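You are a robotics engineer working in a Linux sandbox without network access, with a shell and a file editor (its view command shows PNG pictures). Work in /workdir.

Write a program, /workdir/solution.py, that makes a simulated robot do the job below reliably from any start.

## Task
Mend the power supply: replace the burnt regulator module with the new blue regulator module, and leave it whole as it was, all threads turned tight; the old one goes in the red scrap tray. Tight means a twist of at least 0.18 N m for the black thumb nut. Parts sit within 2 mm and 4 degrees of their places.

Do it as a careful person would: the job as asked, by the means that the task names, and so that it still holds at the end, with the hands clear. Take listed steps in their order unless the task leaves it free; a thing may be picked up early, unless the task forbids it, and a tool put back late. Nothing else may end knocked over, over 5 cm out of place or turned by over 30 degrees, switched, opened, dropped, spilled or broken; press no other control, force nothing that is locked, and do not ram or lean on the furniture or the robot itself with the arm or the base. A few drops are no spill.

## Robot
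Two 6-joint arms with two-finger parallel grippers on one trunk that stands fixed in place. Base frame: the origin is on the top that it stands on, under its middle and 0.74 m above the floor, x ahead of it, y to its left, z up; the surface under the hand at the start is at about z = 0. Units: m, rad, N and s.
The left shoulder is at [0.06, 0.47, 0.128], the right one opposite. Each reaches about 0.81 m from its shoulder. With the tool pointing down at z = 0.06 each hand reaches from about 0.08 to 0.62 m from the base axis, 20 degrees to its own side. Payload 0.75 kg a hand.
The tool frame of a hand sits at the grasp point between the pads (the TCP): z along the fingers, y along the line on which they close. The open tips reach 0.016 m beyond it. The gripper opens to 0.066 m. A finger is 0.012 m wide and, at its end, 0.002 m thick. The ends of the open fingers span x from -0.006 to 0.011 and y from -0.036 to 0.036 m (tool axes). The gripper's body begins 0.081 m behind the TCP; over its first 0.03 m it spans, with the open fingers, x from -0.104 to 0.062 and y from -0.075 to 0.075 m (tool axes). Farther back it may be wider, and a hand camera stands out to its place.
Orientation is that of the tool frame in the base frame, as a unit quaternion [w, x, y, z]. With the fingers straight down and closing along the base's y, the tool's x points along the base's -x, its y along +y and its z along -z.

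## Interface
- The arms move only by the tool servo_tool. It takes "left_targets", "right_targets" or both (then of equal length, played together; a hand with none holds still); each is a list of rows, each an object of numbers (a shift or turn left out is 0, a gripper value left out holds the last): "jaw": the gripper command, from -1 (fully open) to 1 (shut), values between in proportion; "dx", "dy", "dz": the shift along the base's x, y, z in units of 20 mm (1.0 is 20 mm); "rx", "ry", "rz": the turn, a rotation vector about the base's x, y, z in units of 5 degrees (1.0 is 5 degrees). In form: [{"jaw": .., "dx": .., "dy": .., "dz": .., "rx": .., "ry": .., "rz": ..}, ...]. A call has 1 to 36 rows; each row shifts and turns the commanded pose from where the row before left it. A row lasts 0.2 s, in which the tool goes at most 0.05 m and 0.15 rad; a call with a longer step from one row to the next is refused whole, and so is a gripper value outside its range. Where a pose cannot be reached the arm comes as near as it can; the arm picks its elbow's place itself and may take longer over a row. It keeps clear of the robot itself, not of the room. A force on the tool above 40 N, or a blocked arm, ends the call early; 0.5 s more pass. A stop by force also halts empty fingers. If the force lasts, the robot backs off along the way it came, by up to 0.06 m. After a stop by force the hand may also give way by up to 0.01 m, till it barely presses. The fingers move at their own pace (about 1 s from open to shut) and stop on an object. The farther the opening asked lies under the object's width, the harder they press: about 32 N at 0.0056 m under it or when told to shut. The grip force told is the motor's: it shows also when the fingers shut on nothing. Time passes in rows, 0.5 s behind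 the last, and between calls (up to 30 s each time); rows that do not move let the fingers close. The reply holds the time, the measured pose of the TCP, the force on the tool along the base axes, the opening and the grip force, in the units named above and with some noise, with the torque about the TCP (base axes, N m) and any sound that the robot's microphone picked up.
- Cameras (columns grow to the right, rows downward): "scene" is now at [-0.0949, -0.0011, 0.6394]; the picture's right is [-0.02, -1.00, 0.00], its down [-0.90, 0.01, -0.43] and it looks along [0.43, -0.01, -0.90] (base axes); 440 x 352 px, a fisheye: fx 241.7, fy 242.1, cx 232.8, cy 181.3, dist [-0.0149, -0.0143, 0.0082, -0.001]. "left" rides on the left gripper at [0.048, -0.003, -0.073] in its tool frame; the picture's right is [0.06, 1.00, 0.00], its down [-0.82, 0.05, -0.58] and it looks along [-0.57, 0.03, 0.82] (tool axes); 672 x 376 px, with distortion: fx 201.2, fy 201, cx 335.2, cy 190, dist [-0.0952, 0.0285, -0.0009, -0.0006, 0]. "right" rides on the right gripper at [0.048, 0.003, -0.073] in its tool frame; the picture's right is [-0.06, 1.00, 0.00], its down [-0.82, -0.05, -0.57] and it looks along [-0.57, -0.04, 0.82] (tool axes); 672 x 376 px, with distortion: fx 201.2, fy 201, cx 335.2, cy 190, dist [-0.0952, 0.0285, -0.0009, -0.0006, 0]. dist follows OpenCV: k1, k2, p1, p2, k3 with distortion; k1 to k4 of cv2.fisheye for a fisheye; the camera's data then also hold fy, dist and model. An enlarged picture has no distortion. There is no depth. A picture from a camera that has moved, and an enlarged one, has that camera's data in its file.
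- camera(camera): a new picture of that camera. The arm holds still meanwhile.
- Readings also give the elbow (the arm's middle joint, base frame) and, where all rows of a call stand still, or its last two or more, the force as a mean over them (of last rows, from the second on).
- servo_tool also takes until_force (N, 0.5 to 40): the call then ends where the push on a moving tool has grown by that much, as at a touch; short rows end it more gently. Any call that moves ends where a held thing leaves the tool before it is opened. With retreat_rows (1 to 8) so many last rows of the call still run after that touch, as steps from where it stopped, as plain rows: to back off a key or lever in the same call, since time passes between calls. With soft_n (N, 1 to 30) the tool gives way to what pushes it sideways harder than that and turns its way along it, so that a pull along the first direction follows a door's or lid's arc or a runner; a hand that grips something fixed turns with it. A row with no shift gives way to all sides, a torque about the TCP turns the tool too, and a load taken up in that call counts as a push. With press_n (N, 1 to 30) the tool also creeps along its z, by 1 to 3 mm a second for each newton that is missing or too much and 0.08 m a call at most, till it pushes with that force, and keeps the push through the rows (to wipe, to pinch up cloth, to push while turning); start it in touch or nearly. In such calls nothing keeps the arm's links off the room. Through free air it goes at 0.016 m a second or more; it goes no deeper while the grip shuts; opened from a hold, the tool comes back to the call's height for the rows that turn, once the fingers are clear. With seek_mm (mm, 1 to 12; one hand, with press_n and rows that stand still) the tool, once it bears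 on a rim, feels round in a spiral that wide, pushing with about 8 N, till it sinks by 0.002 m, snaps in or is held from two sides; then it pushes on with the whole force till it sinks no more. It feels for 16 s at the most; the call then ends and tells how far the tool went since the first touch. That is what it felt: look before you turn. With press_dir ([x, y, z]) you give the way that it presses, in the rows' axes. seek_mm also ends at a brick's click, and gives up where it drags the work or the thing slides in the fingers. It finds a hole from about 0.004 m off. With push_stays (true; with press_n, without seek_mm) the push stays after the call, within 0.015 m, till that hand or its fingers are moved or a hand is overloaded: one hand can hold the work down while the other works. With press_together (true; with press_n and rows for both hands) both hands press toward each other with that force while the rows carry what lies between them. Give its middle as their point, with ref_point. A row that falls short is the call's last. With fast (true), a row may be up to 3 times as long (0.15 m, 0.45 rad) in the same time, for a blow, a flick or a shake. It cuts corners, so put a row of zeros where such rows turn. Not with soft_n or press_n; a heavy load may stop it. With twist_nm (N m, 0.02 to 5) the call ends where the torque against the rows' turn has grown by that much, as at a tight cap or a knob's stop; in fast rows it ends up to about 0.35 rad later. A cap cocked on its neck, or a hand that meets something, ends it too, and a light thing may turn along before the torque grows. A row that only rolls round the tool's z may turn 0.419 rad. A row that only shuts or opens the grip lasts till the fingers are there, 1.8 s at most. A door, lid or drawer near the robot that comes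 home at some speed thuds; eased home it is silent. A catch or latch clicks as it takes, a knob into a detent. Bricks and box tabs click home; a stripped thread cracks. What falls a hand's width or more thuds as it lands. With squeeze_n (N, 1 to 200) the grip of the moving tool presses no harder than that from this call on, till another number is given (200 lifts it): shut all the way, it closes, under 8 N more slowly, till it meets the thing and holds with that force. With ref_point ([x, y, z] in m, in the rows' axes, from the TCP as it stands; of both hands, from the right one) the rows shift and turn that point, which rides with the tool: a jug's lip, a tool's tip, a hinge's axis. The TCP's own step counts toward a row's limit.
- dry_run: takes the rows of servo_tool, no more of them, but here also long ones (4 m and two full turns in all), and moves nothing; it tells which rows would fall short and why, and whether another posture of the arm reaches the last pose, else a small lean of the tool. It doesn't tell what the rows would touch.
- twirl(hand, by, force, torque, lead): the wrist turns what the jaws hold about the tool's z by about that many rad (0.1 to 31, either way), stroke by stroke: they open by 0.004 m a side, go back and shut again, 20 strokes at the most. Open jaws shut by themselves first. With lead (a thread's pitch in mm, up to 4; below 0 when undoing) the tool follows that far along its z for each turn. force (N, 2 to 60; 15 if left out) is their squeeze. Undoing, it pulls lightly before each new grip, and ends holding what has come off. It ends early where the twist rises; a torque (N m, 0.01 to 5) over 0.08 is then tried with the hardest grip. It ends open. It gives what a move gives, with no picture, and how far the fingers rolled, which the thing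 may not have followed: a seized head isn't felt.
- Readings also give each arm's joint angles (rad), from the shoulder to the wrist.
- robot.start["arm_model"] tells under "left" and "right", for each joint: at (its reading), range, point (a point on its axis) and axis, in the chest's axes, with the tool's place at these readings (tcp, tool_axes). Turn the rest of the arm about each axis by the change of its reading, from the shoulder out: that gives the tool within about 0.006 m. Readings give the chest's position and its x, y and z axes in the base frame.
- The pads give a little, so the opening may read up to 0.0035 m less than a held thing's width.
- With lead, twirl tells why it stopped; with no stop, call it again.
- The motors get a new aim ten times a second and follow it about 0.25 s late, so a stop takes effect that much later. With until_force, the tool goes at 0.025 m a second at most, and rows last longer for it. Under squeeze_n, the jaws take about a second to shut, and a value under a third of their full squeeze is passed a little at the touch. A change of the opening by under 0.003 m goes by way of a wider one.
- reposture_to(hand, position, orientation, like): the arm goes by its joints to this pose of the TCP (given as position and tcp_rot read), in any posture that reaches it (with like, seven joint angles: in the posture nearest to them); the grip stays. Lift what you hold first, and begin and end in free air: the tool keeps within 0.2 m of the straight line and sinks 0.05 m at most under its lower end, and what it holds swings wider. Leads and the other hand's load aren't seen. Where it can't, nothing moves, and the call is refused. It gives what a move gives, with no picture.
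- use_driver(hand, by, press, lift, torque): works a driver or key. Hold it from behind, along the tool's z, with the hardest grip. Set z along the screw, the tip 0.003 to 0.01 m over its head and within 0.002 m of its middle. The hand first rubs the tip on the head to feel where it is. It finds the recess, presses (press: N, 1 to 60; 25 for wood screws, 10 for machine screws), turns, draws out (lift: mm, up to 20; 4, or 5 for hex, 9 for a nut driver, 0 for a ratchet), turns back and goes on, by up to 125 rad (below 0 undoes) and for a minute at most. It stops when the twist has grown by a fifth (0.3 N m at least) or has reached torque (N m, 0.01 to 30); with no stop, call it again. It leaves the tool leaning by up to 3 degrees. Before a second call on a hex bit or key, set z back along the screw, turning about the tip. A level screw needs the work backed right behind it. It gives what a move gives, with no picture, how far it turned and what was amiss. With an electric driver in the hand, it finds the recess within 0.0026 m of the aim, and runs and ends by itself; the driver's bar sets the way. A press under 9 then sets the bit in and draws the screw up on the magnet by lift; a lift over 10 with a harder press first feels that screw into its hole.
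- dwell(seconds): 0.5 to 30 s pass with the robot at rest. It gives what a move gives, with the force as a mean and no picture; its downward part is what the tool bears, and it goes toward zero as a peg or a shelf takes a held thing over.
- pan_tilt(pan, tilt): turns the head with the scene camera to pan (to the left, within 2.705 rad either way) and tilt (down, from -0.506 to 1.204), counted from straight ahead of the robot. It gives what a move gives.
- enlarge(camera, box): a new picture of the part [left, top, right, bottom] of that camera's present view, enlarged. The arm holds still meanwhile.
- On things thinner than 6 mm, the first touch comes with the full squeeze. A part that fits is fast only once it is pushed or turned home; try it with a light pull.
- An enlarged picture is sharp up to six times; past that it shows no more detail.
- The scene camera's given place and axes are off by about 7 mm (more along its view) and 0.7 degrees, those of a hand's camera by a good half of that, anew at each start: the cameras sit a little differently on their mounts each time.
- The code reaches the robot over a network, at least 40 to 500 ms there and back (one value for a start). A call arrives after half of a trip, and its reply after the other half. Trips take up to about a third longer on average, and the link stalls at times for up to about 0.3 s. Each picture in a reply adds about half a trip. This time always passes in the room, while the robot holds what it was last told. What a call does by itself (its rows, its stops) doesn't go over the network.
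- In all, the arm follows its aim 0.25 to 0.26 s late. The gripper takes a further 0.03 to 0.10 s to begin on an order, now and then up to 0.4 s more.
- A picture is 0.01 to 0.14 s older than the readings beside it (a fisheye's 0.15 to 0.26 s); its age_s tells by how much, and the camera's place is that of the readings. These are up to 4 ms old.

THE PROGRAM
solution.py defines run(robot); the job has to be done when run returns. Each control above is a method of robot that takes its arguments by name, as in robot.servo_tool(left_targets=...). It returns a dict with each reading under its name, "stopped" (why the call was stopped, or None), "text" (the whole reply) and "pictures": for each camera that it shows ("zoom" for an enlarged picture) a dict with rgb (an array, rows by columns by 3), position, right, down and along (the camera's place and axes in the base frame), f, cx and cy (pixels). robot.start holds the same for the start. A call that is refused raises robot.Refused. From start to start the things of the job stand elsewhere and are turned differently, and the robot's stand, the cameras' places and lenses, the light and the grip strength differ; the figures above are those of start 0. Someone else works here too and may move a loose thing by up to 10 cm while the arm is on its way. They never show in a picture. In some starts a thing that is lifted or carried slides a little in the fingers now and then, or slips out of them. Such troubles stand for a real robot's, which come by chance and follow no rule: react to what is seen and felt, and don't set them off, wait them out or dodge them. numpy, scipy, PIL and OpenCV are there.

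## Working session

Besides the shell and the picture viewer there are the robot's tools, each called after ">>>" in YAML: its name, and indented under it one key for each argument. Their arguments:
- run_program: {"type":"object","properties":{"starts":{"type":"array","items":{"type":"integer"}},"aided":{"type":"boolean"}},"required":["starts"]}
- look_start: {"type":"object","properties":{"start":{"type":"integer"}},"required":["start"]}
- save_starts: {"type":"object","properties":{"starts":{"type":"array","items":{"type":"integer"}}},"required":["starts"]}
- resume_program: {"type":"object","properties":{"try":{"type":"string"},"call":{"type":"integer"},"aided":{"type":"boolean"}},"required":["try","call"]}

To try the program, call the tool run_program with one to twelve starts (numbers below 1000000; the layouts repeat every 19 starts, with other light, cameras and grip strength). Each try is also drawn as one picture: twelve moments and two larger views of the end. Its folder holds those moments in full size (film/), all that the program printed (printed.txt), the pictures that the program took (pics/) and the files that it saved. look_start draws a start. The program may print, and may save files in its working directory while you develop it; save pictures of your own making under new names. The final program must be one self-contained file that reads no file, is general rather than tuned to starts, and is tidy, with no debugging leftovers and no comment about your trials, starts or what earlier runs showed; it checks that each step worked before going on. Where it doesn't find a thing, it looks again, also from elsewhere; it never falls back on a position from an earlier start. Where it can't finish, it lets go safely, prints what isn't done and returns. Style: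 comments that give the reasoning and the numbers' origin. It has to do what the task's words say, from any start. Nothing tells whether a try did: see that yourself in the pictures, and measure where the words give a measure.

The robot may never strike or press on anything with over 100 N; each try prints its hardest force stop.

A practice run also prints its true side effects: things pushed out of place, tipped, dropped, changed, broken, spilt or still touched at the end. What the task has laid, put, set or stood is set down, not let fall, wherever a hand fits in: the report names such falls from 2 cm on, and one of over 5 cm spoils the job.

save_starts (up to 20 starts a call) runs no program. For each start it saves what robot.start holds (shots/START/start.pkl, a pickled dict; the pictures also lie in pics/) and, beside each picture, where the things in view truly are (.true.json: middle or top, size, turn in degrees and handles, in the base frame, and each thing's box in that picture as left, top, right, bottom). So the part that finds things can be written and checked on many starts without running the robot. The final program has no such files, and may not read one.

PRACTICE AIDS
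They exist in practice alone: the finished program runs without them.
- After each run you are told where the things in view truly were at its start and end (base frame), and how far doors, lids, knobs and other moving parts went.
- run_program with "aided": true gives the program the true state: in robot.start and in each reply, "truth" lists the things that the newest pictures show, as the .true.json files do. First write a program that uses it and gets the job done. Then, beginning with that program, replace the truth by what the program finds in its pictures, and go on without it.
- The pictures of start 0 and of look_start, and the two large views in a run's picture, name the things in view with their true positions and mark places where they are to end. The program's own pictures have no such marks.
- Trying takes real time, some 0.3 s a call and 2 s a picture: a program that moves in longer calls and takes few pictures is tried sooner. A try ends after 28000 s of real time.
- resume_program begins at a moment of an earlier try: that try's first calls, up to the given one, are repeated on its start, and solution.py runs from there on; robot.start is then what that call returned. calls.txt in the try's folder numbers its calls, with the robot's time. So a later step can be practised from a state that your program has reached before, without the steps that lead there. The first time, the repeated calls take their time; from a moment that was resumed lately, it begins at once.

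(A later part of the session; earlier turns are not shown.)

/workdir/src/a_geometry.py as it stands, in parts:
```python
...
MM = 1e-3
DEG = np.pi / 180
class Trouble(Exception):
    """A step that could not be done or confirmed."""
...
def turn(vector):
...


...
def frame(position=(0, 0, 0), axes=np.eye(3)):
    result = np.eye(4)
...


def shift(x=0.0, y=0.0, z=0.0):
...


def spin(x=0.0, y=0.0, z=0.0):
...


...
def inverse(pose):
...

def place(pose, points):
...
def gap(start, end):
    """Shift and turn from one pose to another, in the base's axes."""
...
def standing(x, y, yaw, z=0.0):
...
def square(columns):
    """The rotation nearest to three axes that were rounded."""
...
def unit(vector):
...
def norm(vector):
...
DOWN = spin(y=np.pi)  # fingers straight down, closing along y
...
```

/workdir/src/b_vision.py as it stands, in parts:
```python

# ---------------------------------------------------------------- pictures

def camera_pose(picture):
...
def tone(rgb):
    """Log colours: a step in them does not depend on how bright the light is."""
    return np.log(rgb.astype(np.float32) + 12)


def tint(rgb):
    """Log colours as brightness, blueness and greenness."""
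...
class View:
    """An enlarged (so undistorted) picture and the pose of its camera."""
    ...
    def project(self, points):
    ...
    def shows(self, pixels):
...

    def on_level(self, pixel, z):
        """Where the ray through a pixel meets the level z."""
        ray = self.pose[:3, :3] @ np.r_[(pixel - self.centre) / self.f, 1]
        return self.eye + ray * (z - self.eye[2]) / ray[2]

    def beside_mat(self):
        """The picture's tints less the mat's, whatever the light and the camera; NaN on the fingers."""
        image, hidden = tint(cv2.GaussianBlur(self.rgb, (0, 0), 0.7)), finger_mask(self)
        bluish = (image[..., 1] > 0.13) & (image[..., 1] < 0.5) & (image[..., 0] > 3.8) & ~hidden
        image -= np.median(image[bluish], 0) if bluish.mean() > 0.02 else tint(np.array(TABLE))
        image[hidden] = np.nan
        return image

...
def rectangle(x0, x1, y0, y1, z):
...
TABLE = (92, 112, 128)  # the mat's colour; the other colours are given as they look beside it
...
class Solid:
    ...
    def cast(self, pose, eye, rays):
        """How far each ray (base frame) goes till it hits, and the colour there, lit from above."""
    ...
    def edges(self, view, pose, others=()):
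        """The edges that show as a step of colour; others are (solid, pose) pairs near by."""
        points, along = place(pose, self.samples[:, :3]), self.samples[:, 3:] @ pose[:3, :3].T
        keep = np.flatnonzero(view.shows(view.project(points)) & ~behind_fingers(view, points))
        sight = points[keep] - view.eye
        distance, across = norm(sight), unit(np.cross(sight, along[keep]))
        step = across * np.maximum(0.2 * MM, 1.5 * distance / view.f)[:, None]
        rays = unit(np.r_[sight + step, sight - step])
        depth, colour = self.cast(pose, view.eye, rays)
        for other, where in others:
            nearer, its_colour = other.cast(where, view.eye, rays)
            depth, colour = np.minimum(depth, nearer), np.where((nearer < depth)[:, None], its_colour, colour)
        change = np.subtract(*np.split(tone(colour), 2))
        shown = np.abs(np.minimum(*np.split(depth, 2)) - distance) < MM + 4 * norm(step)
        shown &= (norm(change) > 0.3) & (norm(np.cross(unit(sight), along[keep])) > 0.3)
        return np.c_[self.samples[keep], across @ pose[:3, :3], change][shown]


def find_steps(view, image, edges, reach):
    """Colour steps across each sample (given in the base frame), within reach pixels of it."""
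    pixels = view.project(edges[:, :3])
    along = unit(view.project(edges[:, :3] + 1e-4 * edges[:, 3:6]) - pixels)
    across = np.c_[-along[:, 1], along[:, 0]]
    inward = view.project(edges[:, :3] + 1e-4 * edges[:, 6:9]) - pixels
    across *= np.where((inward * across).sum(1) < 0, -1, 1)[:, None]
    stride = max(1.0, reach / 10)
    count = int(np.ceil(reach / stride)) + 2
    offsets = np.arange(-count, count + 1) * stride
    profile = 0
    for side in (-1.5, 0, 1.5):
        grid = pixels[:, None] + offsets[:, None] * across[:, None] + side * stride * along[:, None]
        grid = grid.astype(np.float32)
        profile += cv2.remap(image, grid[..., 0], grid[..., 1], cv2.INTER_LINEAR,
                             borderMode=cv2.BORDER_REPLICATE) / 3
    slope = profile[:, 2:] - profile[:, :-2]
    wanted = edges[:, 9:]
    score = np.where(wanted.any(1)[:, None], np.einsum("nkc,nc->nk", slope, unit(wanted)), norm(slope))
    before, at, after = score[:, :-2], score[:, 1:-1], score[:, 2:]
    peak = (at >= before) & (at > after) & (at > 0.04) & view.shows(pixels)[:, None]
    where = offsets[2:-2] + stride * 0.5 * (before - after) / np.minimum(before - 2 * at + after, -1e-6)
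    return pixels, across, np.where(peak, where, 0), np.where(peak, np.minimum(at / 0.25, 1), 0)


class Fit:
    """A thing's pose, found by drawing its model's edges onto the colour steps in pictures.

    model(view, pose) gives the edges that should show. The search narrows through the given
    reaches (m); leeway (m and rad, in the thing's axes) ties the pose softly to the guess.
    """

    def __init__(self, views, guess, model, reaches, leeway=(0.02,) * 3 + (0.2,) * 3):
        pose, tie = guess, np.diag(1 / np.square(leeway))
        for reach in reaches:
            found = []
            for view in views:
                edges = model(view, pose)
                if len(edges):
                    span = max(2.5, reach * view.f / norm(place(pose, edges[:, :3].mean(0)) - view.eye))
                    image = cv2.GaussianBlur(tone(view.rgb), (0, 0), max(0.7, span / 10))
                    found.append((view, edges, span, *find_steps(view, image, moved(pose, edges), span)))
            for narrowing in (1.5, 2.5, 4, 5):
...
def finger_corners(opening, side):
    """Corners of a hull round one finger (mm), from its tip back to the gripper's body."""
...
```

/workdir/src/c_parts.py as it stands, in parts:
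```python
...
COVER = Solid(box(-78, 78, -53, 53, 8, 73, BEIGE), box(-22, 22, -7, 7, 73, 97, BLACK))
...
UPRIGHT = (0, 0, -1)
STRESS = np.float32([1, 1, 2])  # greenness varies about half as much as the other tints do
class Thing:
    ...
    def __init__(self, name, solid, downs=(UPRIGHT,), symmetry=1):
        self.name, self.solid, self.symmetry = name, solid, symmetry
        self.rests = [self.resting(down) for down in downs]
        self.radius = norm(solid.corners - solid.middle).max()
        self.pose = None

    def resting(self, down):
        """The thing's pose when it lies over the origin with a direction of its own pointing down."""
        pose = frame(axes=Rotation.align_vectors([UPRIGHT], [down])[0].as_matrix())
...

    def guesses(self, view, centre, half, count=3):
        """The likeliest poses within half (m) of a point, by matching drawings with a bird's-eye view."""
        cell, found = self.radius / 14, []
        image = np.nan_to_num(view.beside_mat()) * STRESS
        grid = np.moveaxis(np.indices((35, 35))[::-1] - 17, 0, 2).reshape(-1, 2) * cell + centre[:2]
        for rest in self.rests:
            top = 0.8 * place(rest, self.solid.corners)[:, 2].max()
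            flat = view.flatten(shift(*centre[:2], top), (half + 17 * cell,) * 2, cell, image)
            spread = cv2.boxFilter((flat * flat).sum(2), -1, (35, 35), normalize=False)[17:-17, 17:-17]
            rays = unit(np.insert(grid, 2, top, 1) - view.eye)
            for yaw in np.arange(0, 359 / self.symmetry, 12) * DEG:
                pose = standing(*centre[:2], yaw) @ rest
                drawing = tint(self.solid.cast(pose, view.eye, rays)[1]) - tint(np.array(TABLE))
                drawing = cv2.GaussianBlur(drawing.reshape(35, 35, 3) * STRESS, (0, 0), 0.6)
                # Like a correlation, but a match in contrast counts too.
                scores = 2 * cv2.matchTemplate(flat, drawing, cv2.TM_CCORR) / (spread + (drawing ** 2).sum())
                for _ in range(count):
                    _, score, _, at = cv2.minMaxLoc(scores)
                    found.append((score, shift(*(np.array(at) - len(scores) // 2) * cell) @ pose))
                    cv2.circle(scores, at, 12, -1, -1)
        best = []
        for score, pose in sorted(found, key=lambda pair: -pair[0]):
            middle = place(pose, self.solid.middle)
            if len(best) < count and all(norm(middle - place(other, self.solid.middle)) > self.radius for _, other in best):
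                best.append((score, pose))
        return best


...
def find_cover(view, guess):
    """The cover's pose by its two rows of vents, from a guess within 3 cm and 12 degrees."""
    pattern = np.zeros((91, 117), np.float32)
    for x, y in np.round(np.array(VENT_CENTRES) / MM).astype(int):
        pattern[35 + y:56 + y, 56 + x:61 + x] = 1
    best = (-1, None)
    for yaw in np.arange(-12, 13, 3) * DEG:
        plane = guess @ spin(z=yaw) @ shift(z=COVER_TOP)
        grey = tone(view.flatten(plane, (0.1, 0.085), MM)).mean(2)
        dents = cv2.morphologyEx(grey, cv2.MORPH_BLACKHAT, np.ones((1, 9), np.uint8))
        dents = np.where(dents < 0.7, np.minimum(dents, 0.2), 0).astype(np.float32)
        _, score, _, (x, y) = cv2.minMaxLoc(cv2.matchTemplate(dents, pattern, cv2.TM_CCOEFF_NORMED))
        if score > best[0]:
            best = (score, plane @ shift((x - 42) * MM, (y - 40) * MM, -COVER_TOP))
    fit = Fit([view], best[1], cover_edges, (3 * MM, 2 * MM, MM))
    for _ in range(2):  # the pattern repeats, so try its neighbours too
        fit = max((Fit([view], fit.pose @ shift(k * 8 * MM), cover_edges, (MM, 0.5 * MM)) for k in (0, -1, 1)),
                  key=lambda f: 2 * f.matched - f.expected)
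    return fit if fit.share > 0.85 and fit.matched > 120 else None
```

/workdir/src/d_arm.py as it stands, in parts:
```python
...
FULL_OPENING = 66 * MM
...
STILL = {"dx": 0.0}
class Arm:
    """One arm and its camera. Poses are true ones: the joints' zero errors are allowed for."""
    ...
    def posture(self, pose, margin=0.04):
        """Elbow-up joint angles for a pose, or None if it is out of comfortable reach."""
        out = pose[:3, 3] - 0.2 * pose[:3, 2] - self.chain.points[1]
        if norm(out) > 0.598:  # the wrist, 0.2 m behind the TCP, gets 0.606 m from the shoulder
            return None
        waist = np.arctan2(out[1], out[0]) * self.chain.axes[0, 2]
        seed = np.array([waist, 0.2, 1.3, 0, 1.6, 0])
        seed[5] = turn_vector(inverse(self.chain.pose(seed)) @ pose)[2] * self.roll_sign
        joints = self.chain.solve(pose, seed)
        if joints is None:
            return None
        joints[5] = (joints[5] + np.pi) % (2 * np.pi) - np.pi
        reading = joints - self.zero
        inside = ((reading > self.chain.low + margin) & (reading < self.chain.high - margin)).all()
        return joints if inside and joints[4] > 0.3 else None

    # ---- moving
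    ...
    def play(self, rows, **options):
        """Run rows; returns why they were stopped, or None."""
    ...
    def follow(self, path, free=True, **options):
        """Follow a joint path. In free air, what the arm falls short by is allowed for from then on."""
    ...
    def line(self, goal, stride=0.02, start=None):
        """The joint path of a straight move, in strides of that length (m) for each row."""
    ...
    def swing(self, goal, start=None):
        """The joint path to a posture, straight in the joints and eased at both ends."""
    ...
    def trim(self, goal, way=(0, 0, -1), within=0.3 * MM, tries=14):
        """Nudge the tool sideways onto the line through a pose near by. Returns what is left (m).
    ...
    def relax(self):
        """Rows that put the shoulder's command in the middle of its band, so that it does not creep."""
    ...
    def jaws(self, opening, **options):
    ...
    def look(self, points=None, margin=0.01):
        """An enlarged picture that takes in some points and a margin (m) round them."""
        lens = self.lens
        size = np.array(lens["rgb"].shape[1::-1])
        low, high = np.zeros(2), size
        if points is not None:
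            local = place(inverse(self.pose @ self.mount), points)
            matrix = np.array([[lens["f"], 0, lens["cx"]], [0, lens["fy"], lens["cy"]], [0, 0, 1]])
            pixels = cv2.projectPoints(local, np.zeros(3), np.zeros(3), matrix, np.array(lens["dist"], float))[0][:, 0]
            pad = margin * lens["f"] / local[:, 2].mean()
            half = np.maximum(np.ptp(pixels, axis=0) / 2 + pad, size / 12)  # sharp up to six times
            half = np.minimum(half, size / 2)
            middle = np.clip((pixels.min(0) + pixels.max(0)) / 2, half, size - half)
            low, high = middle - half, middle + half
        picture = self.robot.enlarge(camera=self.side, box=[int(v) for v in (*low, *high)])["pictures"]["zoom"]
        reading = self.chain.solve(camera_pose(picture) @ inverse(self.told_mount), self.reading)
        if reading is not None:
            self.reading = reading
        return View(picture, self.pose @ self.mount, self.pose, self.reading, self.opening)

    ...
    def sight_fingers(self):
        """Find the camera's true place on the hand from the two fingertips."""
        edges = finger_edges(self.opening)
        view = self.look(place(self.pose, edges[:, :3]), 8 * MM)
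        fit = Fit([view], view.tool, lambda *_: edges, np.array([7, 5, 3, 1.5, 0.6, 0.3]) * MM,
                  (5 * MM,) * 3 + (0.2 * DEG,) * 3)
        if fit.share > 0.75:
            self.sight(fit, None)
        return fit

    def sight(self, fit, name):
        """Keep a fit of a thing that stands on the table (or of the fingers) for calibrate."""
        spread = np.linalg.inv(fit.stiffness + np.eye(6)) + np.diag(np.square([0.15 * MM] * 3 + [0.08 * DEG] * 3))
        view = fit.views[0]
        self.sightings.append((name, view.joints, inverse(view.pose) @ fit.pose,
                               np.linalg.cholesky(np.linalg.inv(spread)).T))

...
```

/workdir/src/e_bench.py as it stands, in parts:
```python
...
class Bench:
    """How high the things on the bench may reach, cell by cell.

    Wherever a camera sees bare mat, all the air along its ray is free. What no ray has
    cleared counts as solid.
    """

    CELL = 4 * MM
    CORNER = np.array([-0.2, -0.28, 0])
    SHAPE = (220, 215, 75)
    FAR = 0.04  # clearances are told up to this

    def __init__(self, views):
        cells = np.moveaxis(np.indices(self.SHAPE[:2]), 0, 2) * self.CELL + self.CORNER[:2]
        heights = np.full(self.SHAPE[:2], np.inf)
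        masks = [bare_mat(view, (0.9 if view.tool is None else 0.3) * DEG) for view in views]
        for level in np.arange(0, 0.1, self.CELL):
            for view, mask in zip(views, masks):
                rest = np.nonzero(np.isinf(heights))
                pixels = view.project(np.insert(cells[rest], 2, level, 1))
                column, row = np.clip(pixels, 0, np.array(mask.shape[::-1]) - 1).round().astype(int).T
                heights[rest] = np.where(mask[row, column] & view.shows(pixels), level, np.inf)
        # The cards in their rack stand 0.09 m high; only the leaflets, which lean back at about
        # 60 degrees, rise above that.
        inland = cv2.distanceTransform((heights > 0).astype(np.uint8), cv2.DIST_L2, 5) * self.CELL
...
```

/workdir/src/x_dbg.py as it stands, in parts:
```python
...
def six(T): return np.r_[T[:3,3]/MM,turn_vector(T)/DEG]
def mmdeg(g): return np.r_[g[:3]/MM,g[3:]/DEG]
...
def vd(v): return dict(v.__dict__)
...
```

```bash
cd /workdir && python3 - <<'E'
p='/workdir/src/b_vision.py'; s=open(p).read()
s=s.replace('''    reaches (m); leeway (m and rad, in the thing's axes) ties the pose softly to the guess.
''','''    reaches (m); leeway (m and rad, along the given axes) ties the pose softly to the guess.
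''')
s=s.replace('''leeway=(0.02,) * 3 + (0.2,) * 3):
        pose, tie = guess, np.diag(1 / np.square(leeway))
''','''leeway=(0.02,) * 3 + (0.2,) * 3, axes=np.eye(3)):
        turned = np.kron(np.eye(2), axes.T @ guess[:3, :3])
        pose, tie = guess, turned.T @ np.diag(1 / np.square(leeway)) @ turned
''')
open(p,'w').write(s)

p='/workdir/src/c_parts.py'; s=open(p).read()
s=s.replace('''        self.pose = None

    def resting''','''        self.pose = None
        self.mount = None  # its pose on the chassis, while it is part of the supply

    def resting''')
s=s.replace('''    def guesses(self''','''    def lies(self, down):
        """Whether it lies with a direction of its own pointing down."""
        return self.pose[2, :3] @ unit(np.array(down)) < -np.cos(20 * DEG)

    def likeness(self, view, pose, others):
        """How well its drawing agrees with a picture, from 1 down."""
        pixels = view.project(place(pose, self.solid.corners))
        pixels = np.dstack(np.meshgrid(*np.linspace(pixels.min(0), pixels.max(0), 36).T)).reshape(-1, 2)
        pixels = pixels[view.shows(pixels)]
        seen = view.beside_mat()[tuple(pixels.astype(int).T[::-1])] * STRESS
        drawn = (tint(draw_on(view.eye, view.rays(pixels), [(self.solid, pose), *others])[1]) - tint(TABLE)) * STRESS
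        return 2 * np.nansum(seen * drawn) / (np.nansum(seen ** 2 + drawn ** 2) + 1e-9)

    def guesses(self''')
s=s.replace("tint(np.array(TABLE))","tint(TABLE)")
s=s.replace('''    fit = Fit([view], best[1], cover_edges, (3 * MM, 2 * MM, MM))''','''    fit = Fit([view], best[1], cover_edges, (3 * MM, 2 * MM, MM))''')
open(p,'w').write(s)

p='/workdir/src/b_vision.py'; s=open(p).read()
s=s.replace("tint(np.array(TABLE))","tint(TABLE)").replace("np.log(rgb.astype(np.float32) + 12)","np.log(np.asarray(rgb, np.float32) + 12)")
old=s[s.index("    def on_level"):s.index("    def beside_mat")]
s=s.replace(old,'''    def rays(self, pixels):
        return unit(np.insert((pixels - self.centre) / self.f, 2, 1, -1) @ self.pose[:3, :3].T)

''')
old=s[s.index("        depth, colour = self.cast(pose, view.eye, rays)"):s.index("        change = np.subtract")]
s=s.replace(old,'''        depth, colour = draw_on(view.eye, rays, [(self, pose), *others])
''')
s=s.replace('''def find_steps''','''def draw_on(eye, rays, solids):
    """The depth and colour that rays meet among some (solid, pose) pairs."""
    depths, colours = map(np.array, zip(*(solid.cast(pose, eye, rays) for solid, pose in solids)))
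    return depths.min(0), colours[depths.argmin(0), np.arange(len(rays))]


def find_steps''')
open(p,'w').write(s)

p='/workdir/src/d_arm.py'; s=open(p).read()
s=s.replace('''        return joints if inside and joints[4] > 0.3 else None
''','''        # Bent farther, the wrist would bring the gripper's bracket or its rail against the forearm.
        bent = 0.3 < joints[4] < (2.1 if abs(joints[5]) < 1.7 else 1.83)
        return joints if inside and bent else None
''')
old=s[s.index("        fit = Fit([view], view.tool, lambda *_: edges"):s.index("    def sight(self")]
s=s.replace(old,'''
        def fit_from(guess):
            return Fit([view], guess, lambda *_: edges, np.array([4, 2.5, 1.5, 0.6, 0.3]) * MM,
                       (5 * MM,) * 3 + (0.2 * DEG,) * 3)

        starts = itertools.product((0, -4, 4, -8, 8, -12, 12), (0, -4, 4, -8, 8), (0, -6, 6))
        best = max((fit_from(view.tool @ shift(*np.array(start) * MM)) for start in starts), key=lambda fit: fit.share)
        best = fit_from(best.pose)
        if best.share > 0.85:
            self.sight(best, None)
        return best.share > 0.85

''')
s=s.replace('''            local = place(inverse(self.pose @ self.mount), points)
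''','''            local = place(inverse(self.pose @ self.mount), points)
            local[:, 2] = np.maximum(local[:, 2], np.maximum(0.5 * norm(local[:, :2]), 0.01))
''')
open(p,'w').write(s)

p='/workdir/src/e_bench.py'; s=open(p).read()
s=s.replace('''    FAR = 0.04  # clearances are told up to this

''','''
''')
s+='''
    def footprint(self, points, margin=0.0):
        mask = np.zeros(self.SHAPE[:2], np.uint8)
        cells = ((points - self.CORNER)[:, 1::-1] / self.CELL).round().astype(np.int32)
        cv2.fillConvexPoly(mask, cv2.convexHull(cells), 1)
        return cv2.dilate(mask, np.ones((2 * round(margin / self.CELL) + 1,) * 2, np.uint8)) > 0

    def forget(self, thing):
        """Take a thing that has been recognised off the map: its own shape is known better."""
        self.heights[self.footprint(place(thing.pose, thing.solid.corners), 8 * MM)] = 0


class Space:
    """The distance (up to 4 cm) from any point to the bench's map and some things on it."""

    def __init__(self, bench, things):
        heights = bench.heights.copy()
        for thing in things:
            for bottom, top, _ in thing.solid.parts:
                corners = place(thing.pose, np.vstack([bottom, top]))
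                heights = np.maximum(heights, bench.footprint(corners) * corners[:, 2].max())
        level = np.array([cv2.distanceTransform((heights <= (k + 0.25) * Bench.CELL).astype(np.uint8), cv2.DIST_L2, 5)
                          for k in range(Bench.SHAPE[2])])
        self.level = level[0] * Bench.CELL
        level = np.minimum(level, 10) ** 2
        self.field = level.copy()
        for k in range(1, 10):
            np.minimum(self.field[k:], level[:-k] + k * k, out=self.field[k:])

    @staticmethod
    def cells(points):
        return np.clip(((points - Bench.CORNER) / Bench.CELL).round().astype(int), 0, np.array(Bench.SHAPE) - 1).T

    def clearance(self, points):
        x, y, z = self.cells(points)
        return np.sqrt(self.field[z, x, y].min()) * Bench.CELL

    def room(self, points):
        """The distance on the mat from each point to the nearest thing."""
        x, y, _ = self.cells(points)
        return self.level[x, y]


def shell(corners, spacing=13 * MM):
    """Points on the surface of a six-sided block, whose corners are given as a 2 x 2 x 2 array."""
    counts = [int(norm(np.diff(corners, axis=k)).max() / spacing) + 2 for k in range(3)]
    parts = np.dstack(np.meshgrid(*(np.linspace(0, 1, count) for count in counts))).reshape(-1, 3, 1)
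    return corners


def block(low, high, spacing=13 * MM):
    """Points on the surface of a box."""
    axes = [np.linspace(a, b, int((b - a) / spacing) + 2) for a, b in zip(low, high)]
    points = np.array(list(itertools.product(*axes)))
    return points[(np.isclose(points, low) | np.isclose(points, high)).any(1)]


# The gripper's body in the tool frame: rail, camera, bracket and motor (mm).
HAND_BODY = np.vstack([block(np.array(low) * MM, np.array(high) * MM) for low, high in (
    ((-28, -75, -98), (28, 75, -62)), ((28, -12, -90), (62, 12, -62)),
    ((-104, -25, -135), (-25, 25, -84)), ((-35, -35, -235), (35, 35, -95)))])


def hand_points(opening):
    fingers = [finger_corners(opening, side).reshape(3, 4, 3) for side in (-1, 1)]
    along = [np.linspace(finger[k], finger[k + 1], 6).reshape(-1, 3) for finger in fingers for k in (0, 1)]
    return np.vstack([HAND_BODY, *along])
'''
i=s.index("def shell"); j=s.index("def block"); s=s[:i]+s[j:]
open(p,'w').write(s)
E
cat > src/f_hand.py <<'E'


# ---------------------------------------------------------------- finding, taking and setting down

# The middle of the pads' contact, in the tool frame: the fingertips lie 3.5 mm off the tool's axis.
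PAD = np.array([3.5, 0, 10]) * MM
SLACK = 14 * MM  # how much wider than a thing the fingers open for it
BACK = 35 * MM  # from this far back the camera sees a thing between the fingers
# The arm stays within the width of its own foot, since a wall may stand beside that.
ELBOW_LIMIT, HAND_LIMIT = 0.495, 0.535


class Grip:
    """A way to hold a thing: the tool's pose in the thing's frame, and the width between the pads."""

    def __init__(self, point, closing, pointing, width, squeeze=200, pad=PAD):
        closing, pointing = unit(np.array(closing, float)), unit(np.array(pointing, float))
        self.pose = frame(np.array(point) * MM, np.c_[np.cross(closing, pointing), closing, pointing]) @ shift(*-pad)
        self.width, self.squeeze, self.opening = width * MM, squeeze, width * MM + SLACK


class Worker:
    """The left arm at the bench: it finds things, moves clear of them, takes them and sets them down."""

    def __init__(self, robot, things):
        self.robot, self.things = robot, things
        self.arm = Arm(robot, "left")
        self.shoulder = self.arm.chain.points[1]
        self.bench, self.views = None, []
        self.held = self.grip = self.in_hand = None

    # ---- moving clear of things

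    def space(self, *leaving):
        return Space(self.bench, [thing for thing in self.things
                                  if thing.pose is not None and thing not in (*leaving, self.held)])

    def outward(self, point):
        """The direction from the shoulder to a point, as an angle."""
        return np.arctan2(*(point[:2] - self.shoulder[:2])[::-1])

    def clearance(self, space, joints, points):
        """How far some points of the tool frame, and the forearm, keep from everything."""
        pose, links, _ = self.arm.chain.links(joints)
        points = np.vstack([place(pose, points), np.linspace(links[2], links[4], 8) - (0, 0, 0.04)])
        if links[2, 1] > ELBOW_LIMIT or points[:, 1].max() > HAND_LIMIT:
            return -1.0
        # The mat's height is known well, so 3 mm above it are as good as 8 mm beside a thing.
        return min(space.clearance(points), points[:, 2].min() + 5 * MM)

    def room_for(self, space, pose, opening, back=BACK):
        """The hand's clearance at a pose and on the way in along its fingers; below 0 if out of reach."""
        points, least = hand_points(opening), np.inf
        if space.clearance(place(pose, points)) == 0:
            return 0.0
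        for distance in (0, back):
            joints = self.arm.posture(pose @ shift(z=-distance))
            least = min(least, -1.0 if joints is None else self.clearance(space, joints, points))
            if least <= 0:
                break
        return least

    def raised(self, pose, height):
        """The posture above a pose, drawn in or out a little where the arm's reach needs it."""
        way = self.outward(pose[:3, 3])
        for slide in (0, -0.03, 0.03, -0.06, 0.06, -0.1, 0.1, 0.15):
            above = shift(slide * np.cos(way), slide * np.sin(way), max(0, height - pose[2, 3])) @ pose
            joints = self.arm.posture(above)
            if joints is not None and self.arm.chain.links(joints)[1][2, 1] < ELBOW_LIMIT:
                return above
        raise Trouble("no posture above a pose")

    def travel(self, goal):
        """Go to a pose in free air by the lowest clear way: up, across and down."""
        arm, space = self.arm, self.space()
        points = hand_points(arm.opening)
        if self.held:
            corners = self.held.solid.corners
            points = np.vstack([points, place(self.in_hand, block(corners.min(0), corners.max(0)))])
        ends = [self.clearance(space, joints, points) for joints in (arm.joints, arm.posture(goal))]
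        middle = arm.posture(standing(0.3, 0.2, self.outward(np.array([0.3, 0.2])), 0.2) @ DOWN)
        ways = []
        for via, height in itertools.product(([], [middle]), (0, 0.06, 0.09, 0.12, 0.15, 0.18, 0.21, 0.25)):
            try:
                up = arm.line(self.raised(arm.pose, height))
                across = up[-1:]
                for joints in (*via, arm.posture(self.raised(goal, height))):
                    across += arm.swing(joints, across[-1])
                down = arm.line(goal, start=across[-1])
            except Trouble:
                continue
            # Swings are quick and loose, so they need more room than the straight moves at the ends.
            needs = (min(0.01, ends[0] - 2 * MM), 0.022, min(0.01, ends[1] - 2 * MM))
            spare = min(self.clearance(space, joints, points) - need
                        for path, need in zip((up, across, down), needs) for joints in path)
            ways.append((spare, up + across + down))
            if spare >= 0:
                break
        spare, path = max(ways, key=lambda way: way[0], default=(-1, None))
        log('travel', height, len(via), len(path or ()), round(spare / MM))  #D
        if spare < -0.01:
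            raise Trouble("no clear way for the hand")
        self.go(path)

    def go(self, path, **options):
        stopped = self.arm.follow(path, **options)
        self.check_hold()
        if stopped:
            raise Trouble(f"the hand was stopped: {stopped}")

    def move(self, goal, stride=0.01, **options):
        self.go(self.arm.line(goal, stride), **options)

    def line_up(self, goal, way, distance, within=0.4 * MM):
        """Stop a distance (m) short of a pose, exactly on the line that leads to it along a direction."""
        before = shift(*-distance * np.array(way)) @ goal
        self.move(before, 0.006)
        self.arm.trim(before, way, within)
        self.check_hold()

    # ---- finding

    def head_view(self, points=None):
        """A picture from the head: of the bench's left half, or enlarged round some points."""
        box = [80, 20, 380, 320]
        if points is not None:
            pixels = self.head.project(points) - self.head.centre
            radius = norm(pixels)[:, None]  # the lens is close to an equidistant fisheye
            lens = self.robot.start["pictures"]["scene"] if 0 else self.head_lens
            pixels = pixels / radius * lens["f"] * np.arctan(radius / self.head.f) + (lens["cx"], lens["cy"])
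            size = lens["rgb"].shape[1::-1]
            box = [int(v) for v in (*np.maximum(pixels.min(0), 0), *np.minimum(pixels.max(0), size))]
        picture = self.robot.enlarge(camera="scene", box=box)["pictures"]["zoom"]
        return View(picture, camera_pose(picture))

    def survey(self):
        """Map the bench anew, from the head and from stations spread over the hand's reach."""
        arm, views = self.arm, []
        arm.jaws(FULL_OPENING)
        for x, y, lean, roll in ((0.3, 0.15, -0.25, 1.57), (0.26, 0, -0.25, 1.57), (0.12, 0.13, -0.25, 1.57),
                                 (0.12, 0.13, 0, 0), (0.26, 0, 0, 0), (0.38, 0.1, 0, 0), (0.38, 0.1, -0.5, 2.6),
                                 (0.36, 0.3, -0.5, 2.6), (0.36, 0.3, -0.25, 1.57), (0.34, 0.4, 0, 0)):
            station = standing(x, y, self.outward(np.array([x, y])), 0.22) @ spin(y=lean) @ DOWN @ spin(z=roll)
            if arm.posture(station) is not None and self.room_for(self.space(), station, FULL_OPENING, 0) > 0.02:
                self.travel(station)
                arm.play([STILL] * 2)
                views.append(arm.look())
        self.head = self.head_view()
        self.bench = Bench([self.head, *views])
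        self.views = views + [self.head_view(rectangle(x, x + 0.32, y, y + 0.32, 0))
                              for x in (-0.05, 0.2) for y in (-0.1, 0.17)]
        log('survey', len(views))  #D
        dump('survey', head=vd(self.head), views=[vd(v) for v in self.views], heights=self.bench.heights.copy())  #D

    def vantages(self, point, distance):
        """Poses from which the camera has a clear look at a point, the nearest first."""
        arm, space, found = self.arm, self.space(), []
        points = hand_points(FULL_OPENING)
        # This ray runs through the middle of the part of the picture that the fingers leave free.
        sight = arm.mount[:3, 3] + np.outer((0, 0.65, 1), turn((0, -14 * DEG, 0))[:, 2] * distance)
        for lean, roll in itertools.product((0, -0.35, 0.35, -0.7, 0.6), np.arange(-3, 4) * 0.8):
            pose = spin(z=self.outward(point)) @ spin(y=lean) @ DOWN @ spin(z=roll)
            pose[:3, 3] = point - place(pose, sight[2])
            joints = arm.posture(pose)
            if joints is not None and self.clearance(space, joints, points) > 0.02 and space.clearance(place(pose, sight[:2])) > 0.01:
                found.append((np.abs(joints - arm.joints).max() + 3 * abs(lean), pose))
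        poses = []
        for _, pose in sorted(found, key=lambda pair: pair[0]):
            if all(norm(gap(pose, other)[3:]) > 1 for other in poses):
                poses.append(pose)
        return poses

    def neighbours(self, thing, pose):
        return [(other.solid, other.pose) for other in self.things if other is not thing and other.pose is not None
                and norm(other.pose[:3, 3] - pose[:3, 3]) < other.radius + thing.radius + 0.02]

    def look_at(self, thing, pose, margin=0.012):
        self.arm.play([STILL])
        return self.arm.look(place(pose, thing.solid.corners), margin)

    def measure(self, thing, view, guess, leeway=(0.01, 0.01, 1.5 * MM, DEG, DEG, 0.2), axes=np.eye(3)):
        """Fit a thing to a picture from a near guess; None unless the picture bears it out."""
        if thing.solid is COVER:
            return find_cover(view, guess)
        others = self.neighbours(thing, guess)
        fit = Fit([view], guess, lambda view, pose: thing.solid.edges(view, pose, others),
                  np.array([4, 2.5, 1.5, 0.8, 0.5]) * MM, leeway, axes)
        likeness = thing.likeness(view, fit.pose, others)
        log('  fit', thing.name, fit.matched, round(fit.share, 2), round(likeness, 2), mmdeg(gap(guess, fit.pose)))  #D
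        sketch(view, thing, fit.pose, others)  #D
        return fit if fit.matched > 25 and fit.share > 0.6 and likeness > 0.4 else None

    def recognise(self, thing, view, guess):
        """The thing in a picture, at a guessed pose or within a few centimetres of it."""
        fits = [self.measure(thing, view, guess)]
        if not fits[0] or fits[0].share < 0.8:
            fits += [self.measure(thing, view, pose)
                     for _, pose in thing.guesses(view, place(guess, thing.solid.middle), 0.03, 1)]
        return max(filter(None, fits), key=lambda fit: fit.share, default=None)

    def candidates(self, thing):
        """Where the survey's pictures suggest that a thing lies, the likeliest first."""
        found = []
        for view in self.views:
            ray = view.rays(np.array(view.rgb.shape[1::-1]) * (0.5, 0.5 if view.tool is None else 0.3))
            found += thing.guesses(view, view.eye - ray * view.eye[2] / ray[2], 0.17, 2)
        taken = [place(other.pose, other.solid.middle) for other in self.things
                 if other is not thing and other.solid is thing.solid and other.pose is not None]
        for score, pose in sorted(found, key=lambda pair: -pair[0]):
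            middle = place(pose, thing.solid.middle)
            if score > 0.3 and all(norm(middle - other) > 1.5 * thing.radius for other in taken):
                log('candidate', thing.name, round(score, 2), middle / MM)  #D
                taken.append(middle)
                yield pose

    def inspect(self, thing, guess, looks):
        """Look at a place from up to so many sides, till the thing is recognised there."""
        if self.arm.opening < FULL_OPENING - 5 * MM and not self.held:
            self.arm.jaws(FULL_OPENING)
        for pose in self.vantages(place(guess, thing.solid.middle), 0.12 + 1.3 * thing.radius)[:looks]:
            self.travel(pose)
            fit = self.recognise(thing, self.look_at(thing, guess, 0.02), guess)
            if fit:
                self.record(thing, fit.pose)
                return True
        return False

    def locate(self, thing):
        """Find a thing: where it last was, or else anywhere on the bench."""
        if thing.pose is not None and self.inspect(thing, thing.pose, 2):
            return
        for attempt in range(3):
            if thing.pose is not None or attempt:
                print(f"looking for {thing.name} again")
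                self.survey()
            if any(self.inspect(thing, guess, 2) for guess in itertools.islice(self.candidates(thing), 4)):
                return
        raise Trouble(f"{thing.name} cannot be found")

    def record(self, thing, pose):
        """Note where a thing is; the parts of the supply move together."""
        if thing.pose is not None and thing.symmetry == 2 and pose[:3, 0] @ thing.pose[:3, 0] < 0:
            pose = pose @ spin(z=np.pi)
        thing.pose = pose
        self.bench.forget(thing)
        if thing.mount is not None:
            for part in self.things:
                if part.mount is not None and part is not thing:
                    part.pose = pose @ inverse(thing.mount) @ part.mount
        check(self, thing)  #D

    # ---- taking and setting down

    def best_grip(self, thing, grips, pose=None, space=None):
        """The first of some grips that has ample room, or the roomiest that will do; None if none does."""
        pose, space = thing.pose if pose is None else pose, space or self.space(thing)
        best, most = None, 5 * MM
        for grip in grips:
            room = self.room_for(space, pose @ grip.pose, grip.opening)
            if room > most + (2 * MM if best else 0):
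                best, most = grip, room
            if most > 0.012:
                break
        return best

    def reach_for(self, thing, grip, *leaving):
        """Bring the open fingers round a thing, after a last look at it."""
        self.arm.jaws(grip.opening)
        self.travel(thing.pose @ grip.pose @ shift(z=-BACK))
        fit = self.measure(thing, self.look_at(thing, thing.pose), thing.pose)
        if not fit or norm(gap(thing.pose, fit.pose)[:3]) > 6 * MM:
            raise Trouble(f"{thing.name} is not where it was")
        self.record(thing, fit.pose)
        goal = thing.pose @ grip.pose
        self.line_up(goal, goal[:3, 2], 0.02)
        self.move(goal, 0.005, free=False)
        log('at', mmdeg(gap(goal, self.arm.pose)))  #D
        if norm(gap(goal, self.arm.pose)[:3]) > 5 * MM:
            raise Trouble(f"the fingers did not get round {thing.name}")

    def grasp(self, thing, grip):
        arm = self.arm
        arm.play(arm.relax())
        arm.jaws(0, squeeze_n=grip.squeeze)
        log('grasp', thing.name, arm.opening, arm.grip_force)  #D
        if abs(arm.opening + MM - grip.width) > 3 * MM:  # the pads give by about a millimetre
            raise Trouble(f"the grip on {thing.name} failed")
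        self.held, self.grip, self.in_hand = thing, grip, inverse(arm.pose) @ thing.pose
        self.empty_bias = arm.bias.copy()

    def take(self, thing, grip, height=0.025):
        self.reach_for(thing, grip)
        self.grasp(thing, grip)
        self.lift(height)

    def lift(self, height):
        self.held.mount = None
        self.move(shift(z=height) @ self.arm.pose, 0.005)

    def check_hold(self):
        """The fingers close on nothing when a thing has slipped out."""
        thing = self.held
        if thing and self.arm.opening < self.grip.width - 6 * MM:
            self.held = None
            raise Trouble(f"{thing.name} slipped out of the fingers")

    def regard(self):
        """Measure how the held thing sits in the fingers now."""
        thing, arm = self.held, self.arm
        view = self.look_at(thing, arm.pose @ self.in_hand, 8 * MM)
        self.check_hold()
        fit = self.measure(thing, view, view.tool @ self.in_hand, (4 * MM, MM, 4 * MM, DEG, 5 * DEG, DEG), view.tool[:3, :3])
        if fit:
            thing.pose, self.in_hand = fit.pose, inverse(view.tool) @ fit.pose
            log('in hand', thing.name, six(self.in_hand @ self.grip.pose))  #D
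            check(self, thing)  #D
        return fit

    def tool_for(self, pose):
        """The tool's pose that puts the held thing at a pose."""
        return pose @ inverse(self.in_hand)

    def set_down(self, pose):
        """Carry the held thing to a pose on the bench, press it lightly onto that and let go."""
        self.travel(shift(z=0.025) @ self.tool_for(pose))
        self.regard()
        goal = self.tool_for(pose)
        self.line_up(goal, UPRIGHT, 0.01, 0.8 * MM)
        self.move(shift(z=-2 * MM) @ goal, 0.003, free=False)
        log('down', mmdeg(gap(goal, self.arm.pose)), self.arm.force)  #D
        self.let_go(pose)

    def let_go(self, pose):
        arm, thing = self.arm, self.held
        thing.pose, self.held = pose, None
        arm.jaws(self.grip.opening)
        arm.bias = self.empty_bias
        self.move(arm.pose @ shift(z=-BACK), 0.006)

    def spots(self, space, radius, near):
        """Places on the bare mat with a radius of room, the best first: roomy and near a point."""
        grid = np.array(list(itertools.product(np.arange(-0.04, 0.5, 0.02), np.arange(-0.1, 0.5, 0.02), [0])))
        room, reach = space.room(grid), norm(grid[:, :2] - self.shoulder[:2])
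        cost = 0.3 * norm(grid[:, :2] - near[:2]) - np.minimum(room, radius + 0.05) + 0.5 * np.abs(reach - 0.38)
        return [grid[k] for k in np.argsort(cost) if room[k] > radius and 0.22 < reach[k] < 0.53]
E
echo
```

```text
(no output)
```

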